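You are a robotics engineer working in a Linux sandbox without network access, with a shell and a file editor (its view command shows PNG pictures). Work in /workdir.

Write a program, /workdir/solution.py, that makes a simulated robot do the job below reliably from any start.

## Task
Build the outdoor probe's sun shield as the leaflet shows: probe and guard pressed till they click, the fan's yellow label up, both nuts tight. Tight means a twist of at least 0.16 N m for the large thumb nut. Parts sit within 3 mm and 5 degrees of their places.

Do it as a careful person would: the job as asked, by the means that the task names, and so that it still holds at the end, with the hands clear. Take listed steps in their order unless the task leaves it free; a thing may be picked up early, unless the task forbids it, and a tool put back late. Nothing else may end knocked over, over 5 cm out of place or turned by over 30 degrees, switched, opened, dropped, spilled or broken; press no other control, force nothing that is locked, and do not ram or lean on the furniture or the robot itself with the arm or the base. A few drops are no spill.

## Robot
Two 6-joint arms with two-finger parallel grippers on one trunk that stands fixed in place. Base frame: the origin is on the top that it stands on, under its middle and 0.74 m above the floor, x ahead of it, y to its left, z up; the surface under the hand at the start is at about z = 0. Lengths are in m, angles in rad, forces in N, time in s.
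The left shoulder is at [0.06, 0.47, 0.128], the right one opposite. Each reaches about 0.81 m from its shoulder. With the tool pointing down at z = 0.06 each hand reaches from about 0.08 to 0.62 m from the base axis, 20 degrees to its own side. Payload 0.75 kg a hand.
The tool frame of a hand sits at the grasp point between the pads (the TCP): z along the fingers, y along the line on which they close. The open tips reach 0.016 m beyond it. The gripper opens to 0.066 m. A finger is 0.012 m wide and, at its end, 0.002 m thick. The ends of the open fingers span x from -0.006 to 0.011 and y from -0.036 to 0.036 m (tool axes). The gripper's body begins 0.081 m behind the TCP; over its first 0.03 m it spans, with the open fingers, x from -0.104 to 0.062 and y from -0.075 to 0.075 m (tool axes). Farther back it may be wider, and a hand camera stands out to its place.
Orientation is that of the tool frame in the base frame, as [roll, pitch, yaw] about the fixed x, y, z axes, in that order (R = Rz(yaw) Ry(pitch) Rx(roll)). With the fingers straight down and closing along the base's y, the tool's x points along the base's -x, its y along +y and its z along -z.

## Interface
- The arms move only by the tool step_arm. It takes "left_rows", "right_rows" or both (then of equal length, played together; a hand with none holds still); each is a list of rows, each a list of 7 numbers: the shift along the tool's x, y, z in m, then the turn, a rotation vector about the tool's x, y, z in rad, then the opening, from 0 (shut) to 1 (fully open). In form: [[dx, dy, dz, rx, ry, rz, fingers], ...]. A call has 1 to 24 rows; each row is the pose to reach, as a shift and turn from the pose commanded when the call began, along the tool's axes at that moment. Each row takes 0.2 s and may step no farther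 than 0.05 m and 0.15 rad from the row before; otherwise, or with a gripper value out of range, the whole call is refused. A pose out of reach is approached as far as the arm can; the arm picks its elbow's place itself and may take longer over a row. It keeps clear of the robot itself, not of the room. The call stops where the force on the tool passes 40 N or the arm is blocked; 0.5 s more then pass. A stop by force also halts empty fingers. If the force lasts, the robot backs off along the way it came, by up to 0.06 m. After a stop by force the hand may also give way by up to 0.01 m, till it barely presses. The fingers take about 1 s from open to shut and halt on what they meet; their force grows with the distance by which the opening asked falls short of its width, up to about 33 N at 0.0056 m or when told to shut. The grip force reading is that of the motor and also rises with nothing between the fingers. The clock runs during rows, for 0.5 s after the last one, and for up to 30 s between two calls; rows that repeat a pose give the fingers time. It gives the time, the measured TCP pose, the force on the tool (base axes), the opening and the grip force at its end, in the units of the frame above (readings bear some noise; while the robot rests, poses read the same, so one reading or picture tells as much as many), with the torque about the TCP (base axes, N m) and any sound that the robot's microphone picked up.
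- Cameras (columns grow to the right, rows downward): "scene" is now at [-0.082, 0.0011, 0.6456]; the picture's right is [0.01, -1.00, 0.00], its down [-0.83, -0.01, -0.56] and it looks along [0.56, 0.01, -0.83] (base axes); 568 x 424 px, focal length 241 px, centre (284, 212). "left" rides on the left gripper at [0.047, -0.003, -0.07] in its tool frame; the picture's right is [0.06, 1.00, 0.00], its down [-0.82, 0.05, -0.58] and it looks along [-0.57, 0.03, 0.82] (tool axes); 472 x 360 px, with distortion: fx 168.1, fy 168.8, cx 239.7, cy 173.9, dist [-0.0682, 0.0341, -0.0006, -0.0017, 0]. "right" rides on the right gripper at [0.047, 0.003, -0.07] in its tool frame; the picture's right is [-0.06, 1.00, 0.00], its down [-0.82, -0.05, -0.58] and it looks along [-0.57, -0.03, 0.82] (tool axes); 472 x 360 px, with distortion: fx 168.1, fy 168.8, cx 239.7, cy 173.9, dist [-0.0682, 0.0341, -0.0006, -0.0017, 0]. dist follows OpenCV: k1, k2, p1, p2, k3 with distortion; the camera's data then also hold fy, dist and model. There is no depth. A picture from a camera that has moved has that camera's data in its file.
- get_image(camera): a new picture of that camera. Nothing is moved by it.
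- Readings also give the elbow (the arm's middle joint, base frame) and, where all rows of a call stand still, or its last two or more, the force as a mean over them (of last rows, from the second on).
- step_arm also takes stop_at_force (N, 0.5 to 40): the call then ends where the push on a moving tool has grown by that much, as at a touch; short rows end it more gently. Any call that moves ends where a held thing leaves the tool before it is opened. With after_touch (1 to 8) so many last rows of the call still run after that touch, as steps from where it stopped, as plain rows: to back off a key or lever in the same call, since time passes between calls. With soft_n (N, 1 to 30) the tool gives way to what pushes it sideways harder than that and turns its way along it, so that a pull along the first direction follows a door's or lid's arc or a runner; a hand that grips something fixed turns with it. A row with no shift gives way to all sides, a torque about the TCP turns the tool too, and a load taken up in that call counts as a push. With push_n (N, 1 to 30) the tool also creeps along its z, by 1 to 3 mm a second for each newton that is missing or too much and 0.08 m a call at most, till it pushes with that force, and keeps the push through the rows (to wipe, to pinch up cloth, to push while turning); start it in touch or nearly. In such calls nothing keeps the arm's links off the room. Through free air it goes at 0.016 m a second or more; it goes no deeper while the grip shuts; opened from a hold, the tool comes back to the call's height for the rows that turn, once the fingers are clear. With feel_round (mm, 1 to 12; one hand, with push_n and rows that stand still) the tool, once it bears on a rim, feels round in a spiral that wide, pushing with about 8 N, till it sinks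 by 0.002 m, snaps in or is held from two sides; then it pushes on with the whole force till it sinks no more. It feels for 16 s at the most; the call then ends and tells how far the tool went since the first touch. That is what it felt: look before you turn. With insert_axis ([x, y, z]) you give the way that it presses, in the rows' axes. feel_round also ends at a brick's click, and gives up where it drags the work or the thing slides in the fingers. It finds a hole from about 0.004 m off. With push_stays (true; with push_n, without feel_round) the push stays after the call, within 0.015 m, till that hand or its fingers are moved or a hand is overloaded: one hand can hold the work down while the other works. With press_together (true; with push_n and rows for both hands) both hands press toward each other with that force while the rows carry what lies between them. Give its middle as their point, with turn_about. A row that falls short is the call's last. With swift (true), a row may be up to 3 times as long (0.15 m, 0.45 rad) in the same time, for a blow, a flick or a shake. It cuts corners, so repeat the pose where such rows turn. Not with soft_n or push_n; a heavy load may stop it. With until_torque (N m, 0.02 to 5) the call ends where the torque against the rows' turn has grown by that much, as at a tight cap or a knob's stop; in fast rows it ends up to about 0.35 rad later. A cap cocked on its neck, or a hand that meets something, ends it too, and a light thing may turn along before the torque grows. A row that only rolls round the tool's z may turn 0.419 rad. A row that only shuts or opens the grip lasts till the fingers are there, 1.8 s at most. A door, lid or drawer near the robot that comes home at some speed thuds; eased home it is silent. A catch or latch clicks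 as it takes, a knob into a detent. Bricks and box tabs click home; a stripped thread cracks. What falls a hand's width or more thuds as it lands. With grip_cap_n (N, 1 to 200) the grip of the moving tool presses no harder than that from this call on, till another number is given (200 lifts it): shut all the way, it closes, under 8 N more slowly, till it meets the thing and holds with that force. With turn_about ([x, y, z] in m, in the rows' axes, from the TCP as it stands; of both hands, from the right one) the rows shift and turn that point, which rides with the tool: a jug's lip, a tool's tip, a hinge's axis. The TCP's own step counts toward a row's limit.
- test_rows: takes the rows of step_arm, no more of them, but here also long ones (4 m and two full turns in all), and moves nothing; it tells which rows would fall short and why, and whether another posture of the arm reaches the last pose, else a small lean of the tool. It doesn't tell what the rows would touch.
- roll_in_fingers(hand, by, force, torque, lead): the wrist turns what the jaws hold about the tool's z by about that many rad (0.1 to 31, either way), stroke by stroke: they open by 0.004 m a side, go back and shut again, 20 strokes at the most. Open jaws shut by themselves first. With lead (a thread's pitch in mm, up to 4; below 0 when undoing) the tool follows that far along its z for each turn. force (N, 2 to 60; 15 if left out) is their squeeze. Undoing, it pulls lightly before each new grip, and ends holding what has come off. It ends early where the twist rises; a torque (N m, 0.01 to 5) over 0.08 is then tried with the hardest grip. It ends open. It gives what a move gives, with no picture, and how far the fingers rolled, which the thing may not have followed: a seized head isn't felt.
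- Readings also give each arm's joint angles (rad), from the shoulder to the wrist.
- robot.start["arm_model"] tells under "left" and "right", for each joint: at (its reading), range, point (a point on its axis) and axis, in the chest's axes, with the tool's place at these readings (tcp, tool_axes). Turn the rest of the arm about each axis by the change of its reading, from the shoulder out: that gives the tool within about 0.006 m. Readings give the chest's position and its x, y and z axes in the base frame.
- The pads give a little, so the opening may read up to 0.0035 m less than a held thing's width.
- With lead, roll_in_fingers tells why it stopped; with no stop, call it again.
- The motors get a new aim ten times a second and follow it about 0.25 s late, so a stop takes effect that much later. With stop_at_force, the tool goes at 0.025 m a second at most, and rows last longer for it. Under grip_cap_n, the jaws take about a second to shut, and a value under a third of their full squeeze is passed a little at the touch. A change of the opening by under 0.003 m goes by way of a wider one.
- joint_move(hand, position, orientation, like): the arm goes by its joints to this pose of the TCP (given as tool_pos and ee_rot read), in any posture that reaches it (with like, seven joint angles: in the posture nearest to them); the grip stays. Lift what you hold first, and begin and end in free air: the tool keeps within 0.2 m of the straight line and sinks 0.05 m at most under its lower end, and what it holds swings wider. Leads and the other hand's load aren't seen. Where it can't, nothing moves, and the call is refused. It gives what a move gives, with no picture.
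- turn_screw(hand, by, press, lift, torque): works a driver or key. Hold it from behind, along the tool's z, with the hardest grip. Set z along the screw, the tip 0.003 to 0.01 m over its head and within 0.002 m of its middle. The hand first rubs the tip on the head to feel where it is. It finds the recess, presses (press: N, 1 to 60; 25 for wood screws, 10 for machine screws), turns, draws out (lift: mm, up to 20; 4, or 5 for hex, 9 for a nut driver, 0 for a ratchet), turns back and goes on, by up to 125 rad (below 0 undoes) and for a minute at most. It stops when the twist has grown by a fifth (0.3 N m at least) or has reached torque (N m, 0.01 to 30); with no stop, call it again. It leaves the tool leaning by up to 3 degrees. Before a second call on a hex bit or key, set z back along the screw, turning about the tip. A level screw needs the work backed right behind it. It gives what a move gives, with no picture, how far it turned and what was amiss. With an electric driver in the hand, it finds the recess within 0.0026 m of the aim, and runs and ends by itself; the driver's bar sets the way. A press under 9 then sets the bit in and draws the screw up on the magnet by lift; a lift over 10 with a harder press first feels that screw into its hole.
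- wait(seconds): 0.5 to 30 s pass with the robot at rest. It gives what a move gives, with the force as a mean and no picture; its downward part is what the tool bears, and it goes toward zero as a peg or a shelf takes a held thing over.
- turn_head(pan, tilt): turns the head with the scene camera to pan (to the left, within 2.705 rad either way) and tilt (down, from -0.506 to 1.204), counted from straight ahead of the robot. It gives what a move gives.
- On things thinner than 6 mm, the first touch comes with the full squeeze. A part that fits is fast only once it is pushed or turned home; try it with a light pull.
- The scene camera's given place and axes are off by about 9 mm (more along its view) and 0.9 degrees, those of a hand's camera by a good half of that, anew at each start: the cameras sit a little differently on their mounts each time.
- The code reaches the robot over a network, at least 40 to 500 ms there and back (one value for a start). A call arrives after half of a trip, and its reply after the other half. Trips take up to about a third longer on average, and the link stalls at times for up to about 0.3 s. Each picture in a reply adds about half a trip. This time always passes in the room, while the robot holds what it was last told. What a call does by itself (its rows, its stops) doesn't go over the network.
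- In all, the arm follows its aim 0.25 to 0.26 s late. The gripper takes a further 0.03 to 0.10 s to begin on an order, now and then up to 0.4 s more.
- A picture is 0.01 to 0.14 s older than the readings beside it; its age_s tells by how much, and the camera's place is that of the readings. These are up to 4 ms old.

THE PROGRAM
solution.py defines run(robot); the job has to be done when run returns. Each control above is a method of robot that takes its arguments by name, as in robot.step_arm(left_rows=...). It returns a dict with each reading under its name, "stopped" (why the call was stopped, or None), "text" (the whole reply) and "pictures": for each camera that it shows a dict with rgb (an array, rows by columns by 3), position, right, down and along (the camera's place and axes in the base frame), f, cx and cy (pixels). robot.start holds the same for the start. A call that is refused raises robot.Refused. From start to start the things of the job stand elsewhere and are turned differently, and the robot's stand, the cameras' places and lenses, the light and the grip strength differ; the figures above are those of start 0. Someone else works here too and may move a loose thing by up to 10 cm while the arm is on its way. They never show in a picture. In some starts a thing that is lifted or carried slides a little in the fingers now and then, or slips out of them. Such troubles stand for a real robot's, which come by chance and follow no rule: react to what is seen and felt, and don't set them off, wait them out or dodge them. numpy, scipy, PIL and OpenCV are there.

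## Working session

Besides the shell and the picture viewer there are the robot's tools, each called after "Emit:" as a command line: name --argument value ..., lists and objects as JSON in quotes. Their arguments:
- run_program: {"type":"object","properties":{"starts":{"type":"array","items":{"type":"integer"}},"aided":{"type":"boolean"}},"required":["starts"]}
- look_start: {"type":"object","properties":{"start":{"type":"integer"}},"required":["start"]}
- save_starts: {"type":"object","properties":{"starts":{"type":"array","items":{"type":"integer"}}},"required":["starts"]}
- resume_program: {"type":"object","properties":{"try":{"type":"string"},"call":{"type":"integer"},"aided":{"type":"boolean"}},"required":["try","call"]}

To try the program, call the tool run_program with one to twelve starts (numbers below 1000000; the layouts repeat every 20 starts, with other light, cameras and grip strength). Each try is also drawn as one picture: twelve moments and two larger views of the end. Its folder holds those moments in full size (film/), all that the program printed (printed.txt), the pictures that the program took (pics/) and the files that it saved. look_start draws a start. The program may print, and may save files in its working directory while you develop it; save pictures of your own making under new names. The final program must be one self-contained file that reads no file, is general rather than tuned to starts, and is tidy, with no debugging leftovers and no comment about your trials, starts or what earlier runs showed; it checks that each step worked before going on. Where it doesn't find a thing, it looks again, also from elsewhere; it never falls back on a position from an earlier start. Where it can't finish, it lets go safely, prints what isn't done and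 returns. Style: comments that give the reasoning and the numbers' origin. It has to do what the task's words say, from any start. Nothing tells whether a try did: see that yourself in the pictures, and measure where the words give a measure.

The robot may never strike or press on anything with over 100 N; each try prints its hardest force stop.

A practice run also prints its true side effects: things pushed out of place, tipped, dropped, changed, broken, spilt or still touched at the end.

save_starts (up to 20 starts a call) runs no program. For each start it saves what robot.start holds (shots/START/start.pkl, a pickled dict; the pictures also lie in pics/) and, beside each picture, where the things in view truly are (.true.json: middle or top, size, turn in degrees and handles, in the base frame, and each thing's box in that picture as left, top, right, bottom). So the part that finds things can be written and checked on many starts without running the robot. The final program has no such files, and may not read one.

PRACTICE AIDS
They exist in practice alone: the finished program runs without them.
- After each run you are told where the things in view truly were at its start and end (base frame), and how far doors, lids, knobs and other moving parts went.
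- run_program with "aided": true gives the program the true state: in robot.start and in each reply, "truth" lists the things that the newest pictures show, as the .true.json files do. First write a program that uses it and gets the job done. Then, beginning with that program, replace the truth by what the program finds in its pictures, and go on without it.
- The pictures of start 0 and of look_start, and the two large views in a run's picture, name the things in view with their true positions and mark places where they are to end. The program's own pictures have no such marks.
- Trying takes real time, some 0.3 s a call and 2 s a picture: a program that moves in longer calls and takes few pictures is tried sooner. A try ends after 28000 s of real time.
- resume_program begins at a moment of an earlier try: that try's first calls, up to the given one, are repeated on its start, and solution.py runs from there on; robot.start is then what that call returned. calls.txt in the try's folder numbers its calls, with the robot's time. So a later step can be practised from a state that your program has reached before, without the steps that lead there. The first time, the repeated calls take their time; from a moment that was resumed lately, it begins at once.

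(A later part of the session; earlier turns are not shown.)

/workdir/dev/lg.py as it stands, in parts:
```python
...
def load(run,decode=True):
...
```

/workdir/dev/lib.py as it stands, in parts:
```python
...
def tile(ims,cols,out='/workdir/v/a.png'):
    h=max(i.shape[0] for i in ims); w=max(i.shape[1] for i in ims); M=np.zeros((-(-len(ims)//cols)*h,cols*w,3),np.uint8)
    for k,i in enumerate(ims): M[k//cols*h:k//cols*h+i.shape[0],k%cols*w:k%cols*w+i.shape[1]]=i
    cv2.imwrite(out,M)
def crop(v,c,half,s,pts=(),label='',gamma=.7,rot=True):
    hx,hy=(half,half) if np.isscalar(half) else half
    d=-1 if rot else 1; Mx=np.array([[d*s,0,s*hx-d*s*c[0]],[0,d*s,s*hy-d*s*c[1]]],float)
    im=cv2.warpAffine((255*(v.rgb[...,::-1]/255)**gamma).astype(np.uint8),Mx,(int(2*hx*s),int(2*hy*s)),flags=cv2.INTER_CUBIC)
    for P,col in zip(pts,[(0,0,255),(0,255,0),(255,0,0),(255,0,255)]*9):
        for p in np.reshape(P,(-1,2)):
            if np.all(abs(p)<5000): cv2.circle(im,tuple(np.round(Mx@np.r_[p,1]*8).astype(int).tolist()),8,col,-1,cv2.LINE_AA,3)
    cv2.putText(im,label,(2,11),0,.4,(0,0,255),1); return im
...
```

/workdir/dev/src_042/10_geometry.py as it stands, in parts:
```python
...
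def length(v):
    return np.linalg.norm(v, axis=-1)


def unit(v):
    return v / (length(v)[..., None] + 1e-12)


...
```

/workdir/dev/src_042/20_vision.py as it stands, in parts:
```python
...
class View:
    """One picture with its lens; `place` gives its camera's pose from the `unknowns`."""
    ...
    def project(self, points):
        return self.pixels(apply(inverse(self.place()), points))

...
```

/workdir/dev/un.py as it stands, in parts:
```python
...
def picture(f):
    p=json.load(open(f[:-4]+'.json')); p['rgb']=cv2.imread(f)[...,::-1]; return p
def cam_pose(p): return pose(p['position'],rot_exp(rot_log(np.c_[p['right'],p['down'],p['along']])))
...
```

View /workdir/v/a.png

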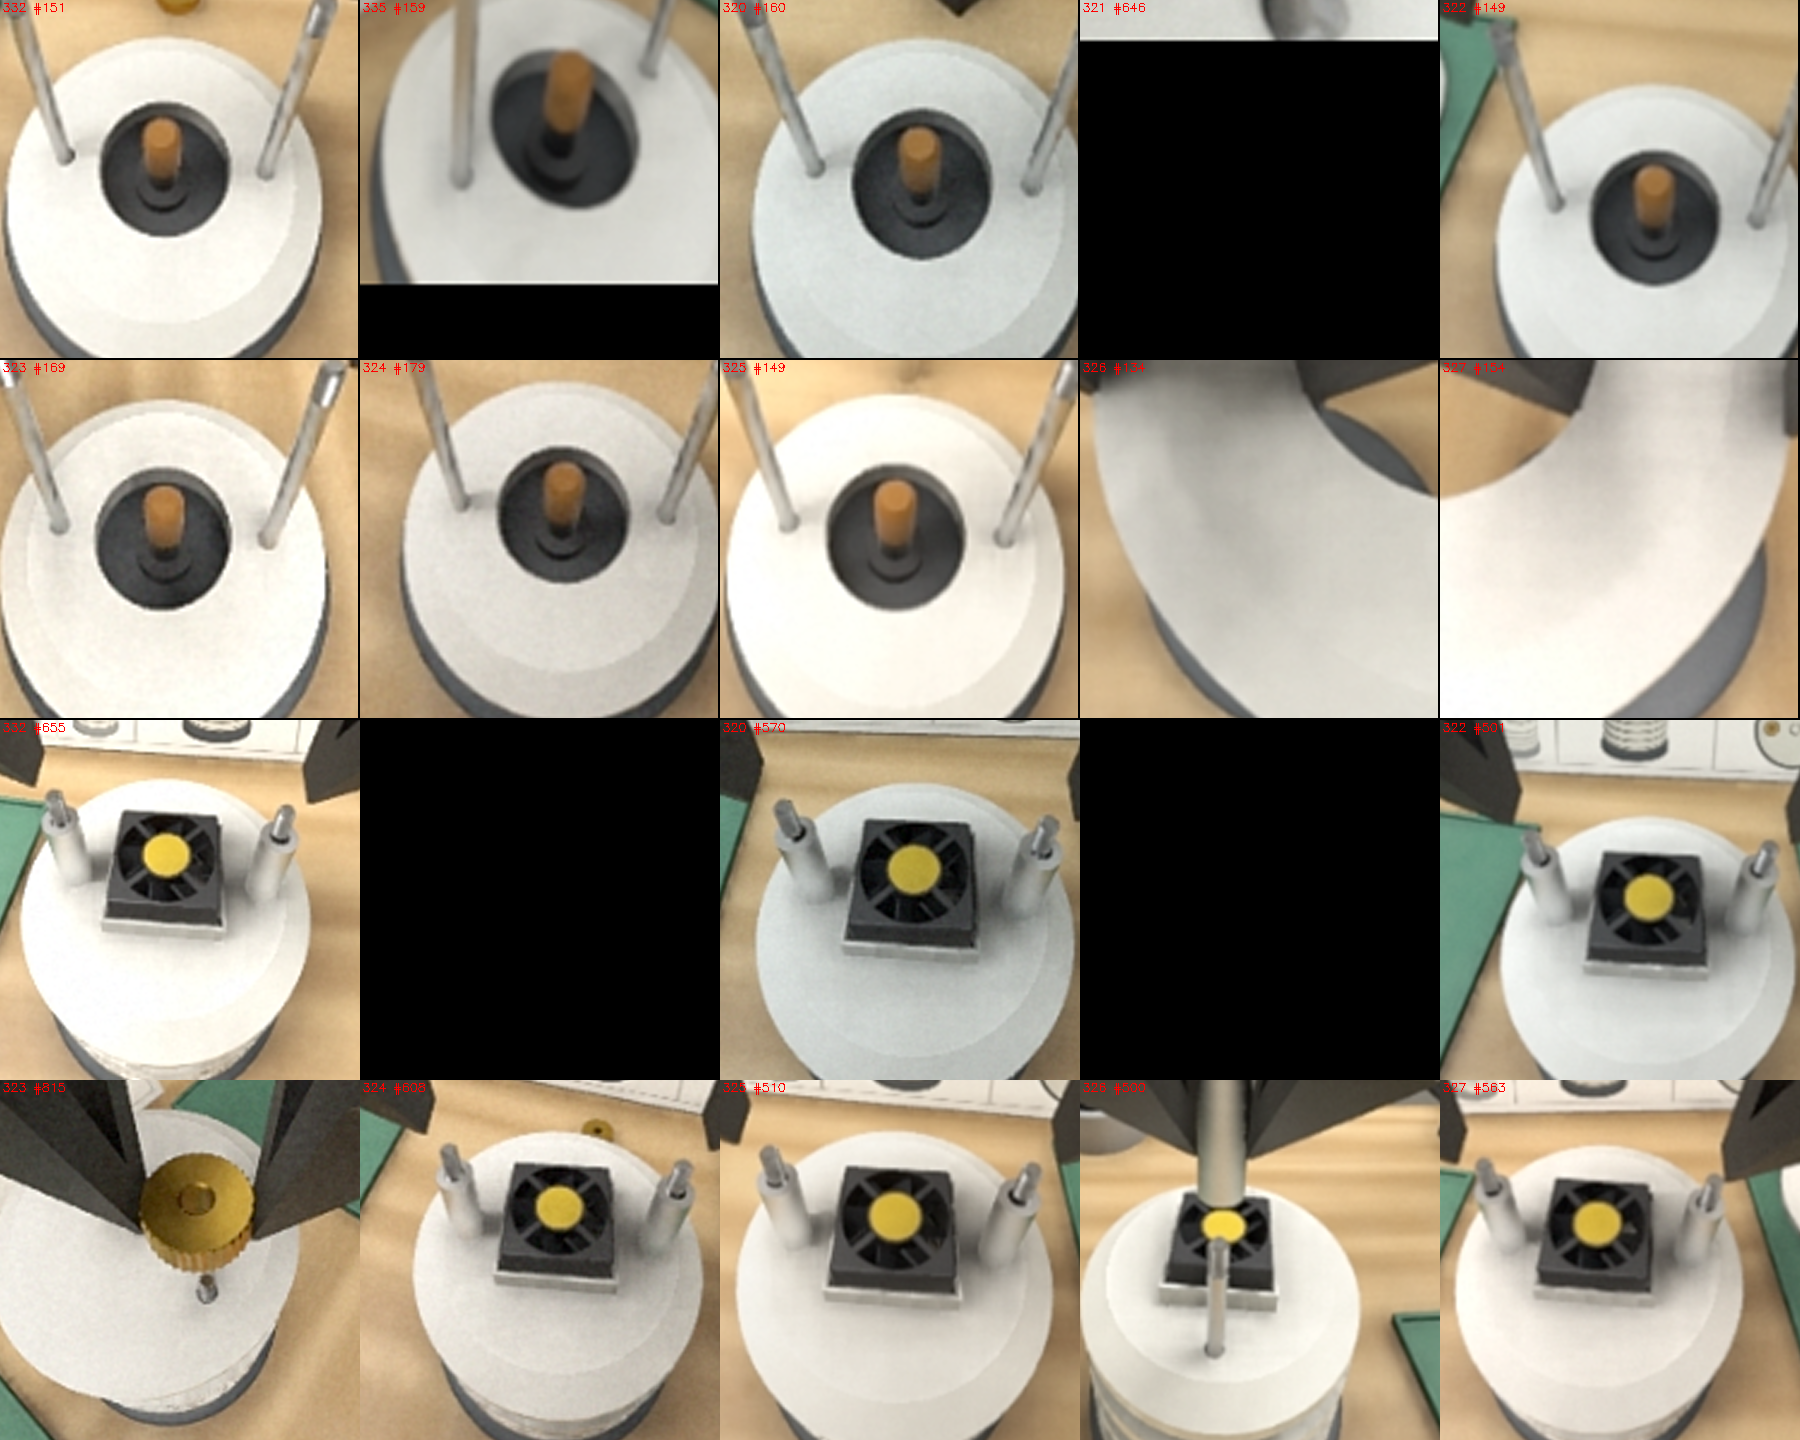

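```bash
cd /workdir; grep -n -i "click" solution.py | cut -c1-150; echo ---; grep -n -i "trial\|\bstarts\?\b\|earlier run\|debug\|pickle\|imwrite" solution.py | cut -c1-140
```

```text
724:        self.clicks = 0  # how many catches it has heard take ("snap") and not let go again ("pop")
735:        self.clicks += heard.count("snap") - heard.count("pop")
2049:CLICKING = (PROBE, GUARD)
2054:        """Whether such a part has clicked home, and no catch has been heard to let go since."""
2055:        return kind in CLICKING and self.left.clicks + self.right.clicks > CLICKING.index(kind)
2140:    def press_till_click(self, kind, point):
2144:        clicked = self.latched(kind)
2146:        return clicked
2148:    def click_home(self, goal, point):
2153:        return self.press_till_click(arm.load.kind, point)
2166:        self.press_till_click(GUARD, tips)
2193:        if not (self.click_home if kind in CLICKING else self.lower_home)(goal, point):
2217:        """A click has told that a part is home; any other must show in its place, from one side or another."""
2221:            if part.kind in CLICKING or self.sits_well(view, part):
2235:            if part.kind is kind and (self.latched(kind) if kind in CLICKING else home):
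2384:        self.faults += ["the guard has not stayed clicked home"] * (not self.latched(GUARD))
---
105:# Link lengths and, less a margin, joint ranges as robot.start["arm_model"] gives them.
248:def segment(start, end, outward, count, contrast):
249:    start, end = np.array(start, float), np.array(end, float)
251:    return outline(start + (end - start) * share, unit(end - start), outward, contrast)
274:    start, ray = edges[:, :3], eye - edges[:, :3]
276:    ends = np.sort(np.clip(np.stack([bottom - start[:, 2], top - start[:, 2]]) / climb, 0, 1), 0)
277:    offset = start[:, :2] - centre
569:    edges = np.vstack([segment(np.multiply(start, MM), np.multiply(end, MM), outward, count, DARKER)
570:                       for start, end, outward, count in (((-2, 0.2, 13.5), (-21, 5.5, -38.6), (-0.7, -0.7, 0), 24),
725:        self.note(robot.start)
738:        """At the start and after a stop the robot aims at about where it is."""
800:    def line(self, start, goal, step):
802:        far, turn = apart(start, goal)
804:        return [between(start, goal, (k + 1) / count) for k in range(count)]
806:    def sweep(self, start, goal):
808:        start, end = self.joints_for(start), self.joints_for(goal)
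809:        poses = [forward(q) for q in np.linspace(start, end, 9)]
812:        return [self.pose_at(start + (end - start) * share) for share in shares / shares[-1]]
849:        """Grip as hard as can be; the second call allows for fingers that are late to start."""
2306:            start = arm.joints[5]
2308:            nut.pose[2, 3] = max(seat, nut.position[2] - PITCH * (arm.joints[5] - start) / (2 * np.pi))
```

```bash
cd /workdir; cat > /tmp/k.py <<'E'
exec(open('dev/un.py').read())
ims=[]
for s,xy,lo,hi in ((321,(.39,.088),170,330),(326,(.255,.11),150,300),(327,(.362,.105),165,310),(335,(.434,.114),490,610),(321,(.385,.085),520,630),(323,(.39,.079),560,700)):
    c=[]
    for f in sorted(glob.glob('runs/042_start%d/pics/*_left.png'%s)):
        n=int(os.path.basename(f).split('_')[0]); p=json.load(open(f[:-4]+'.json')); d=np.r_[xy,.06]-p['position']
        if lo<=n<=hi and length(d[:2])<.13 and .22<p['position'][2]<.3 and unit(d)@p['along']>.8: c.append((f,n))
    for k in np.linspace(0,len(c)-1,7).round().astype(int):
        f,n=c[k]; p=picture(f); P=cam_pose(p); v=View(p,lambda:P,[]); ims.append(crop(v,v.project(np.r_[xy,.07]),70,1.7,label='%d #%d'%(s,n),gamma=.8))
tile(ims,7)
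E
OMP_NUM_THREADS=1 timeout 100 python /tmp/k.py
```

```text
(no output)
```

View /workdir/v/a.png

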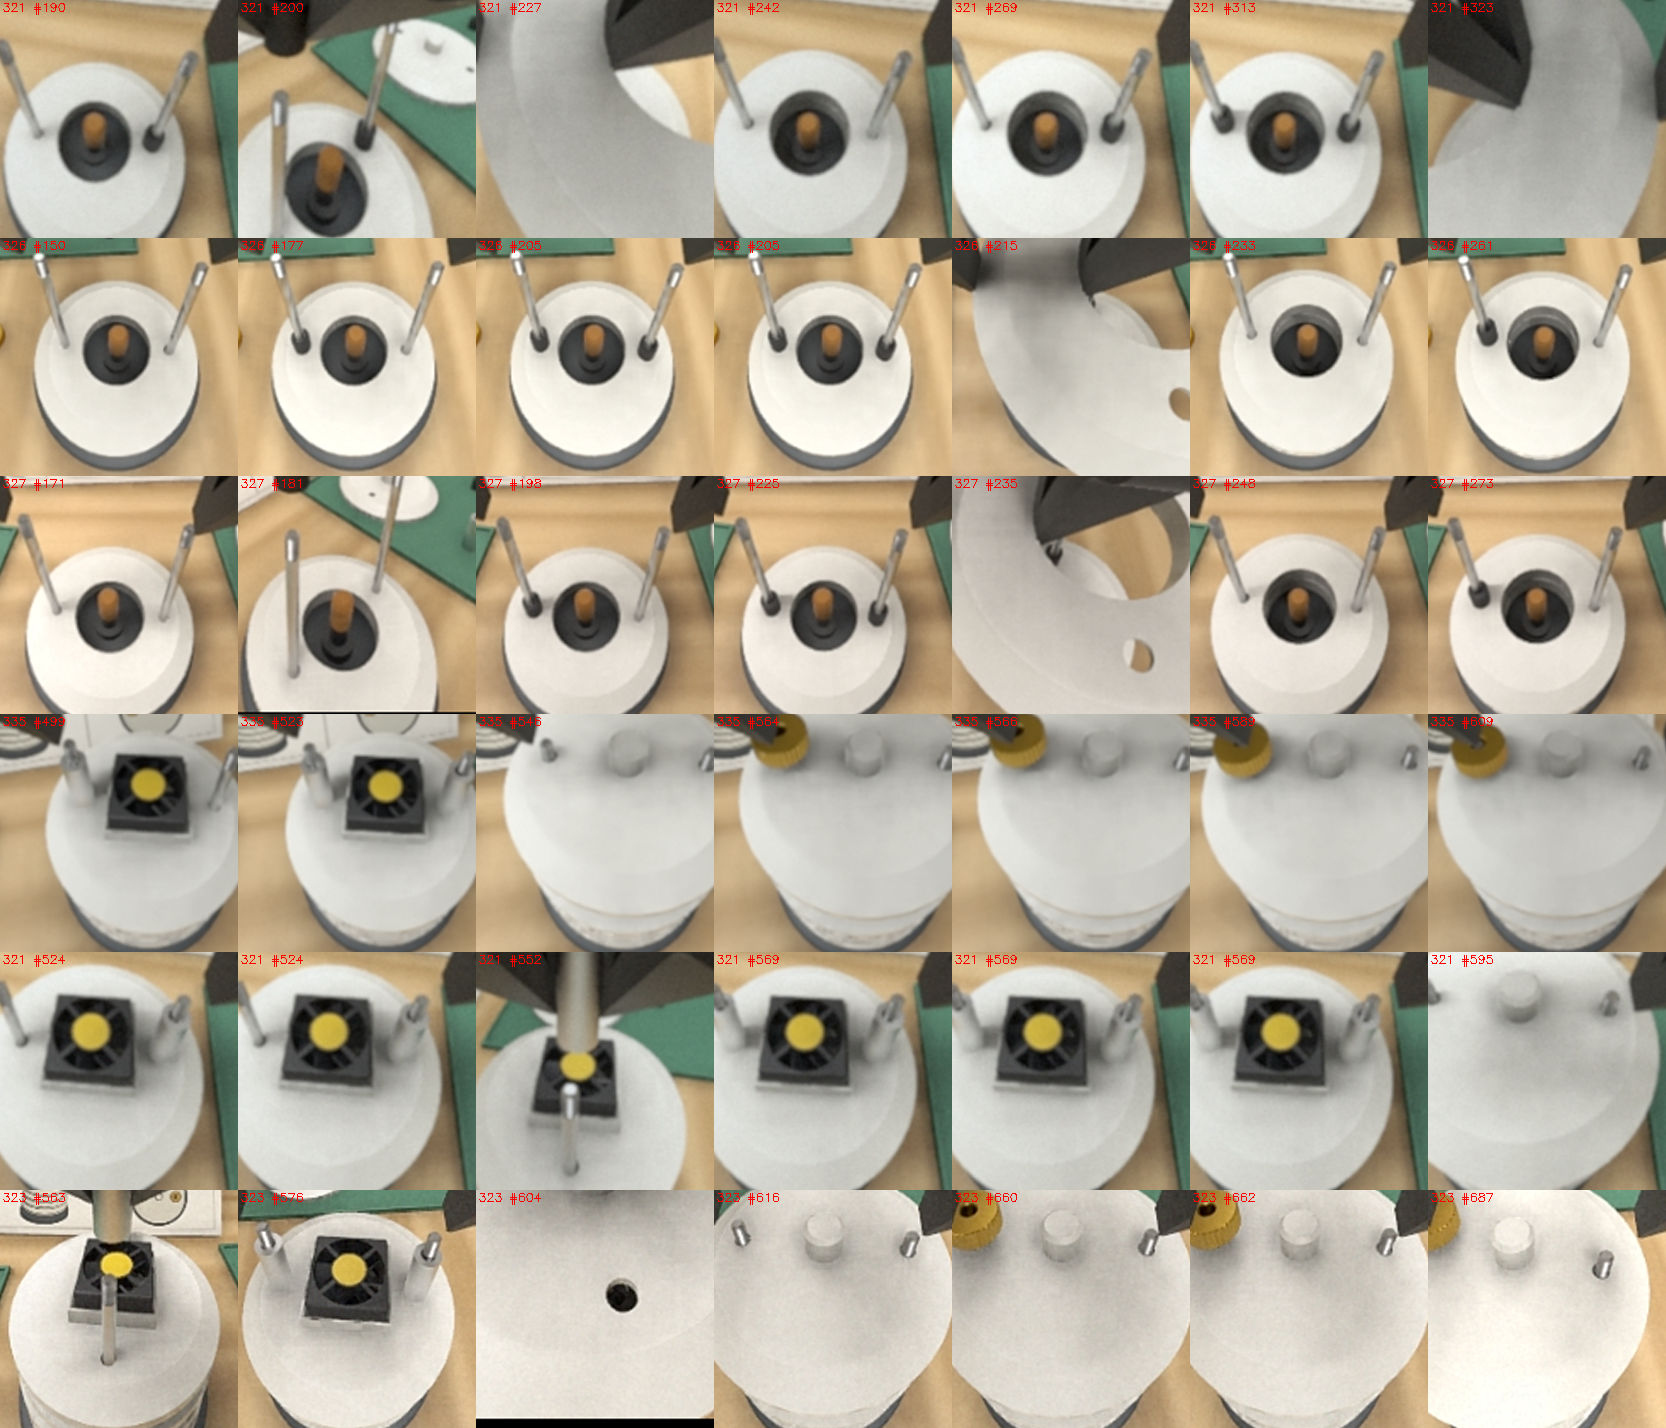

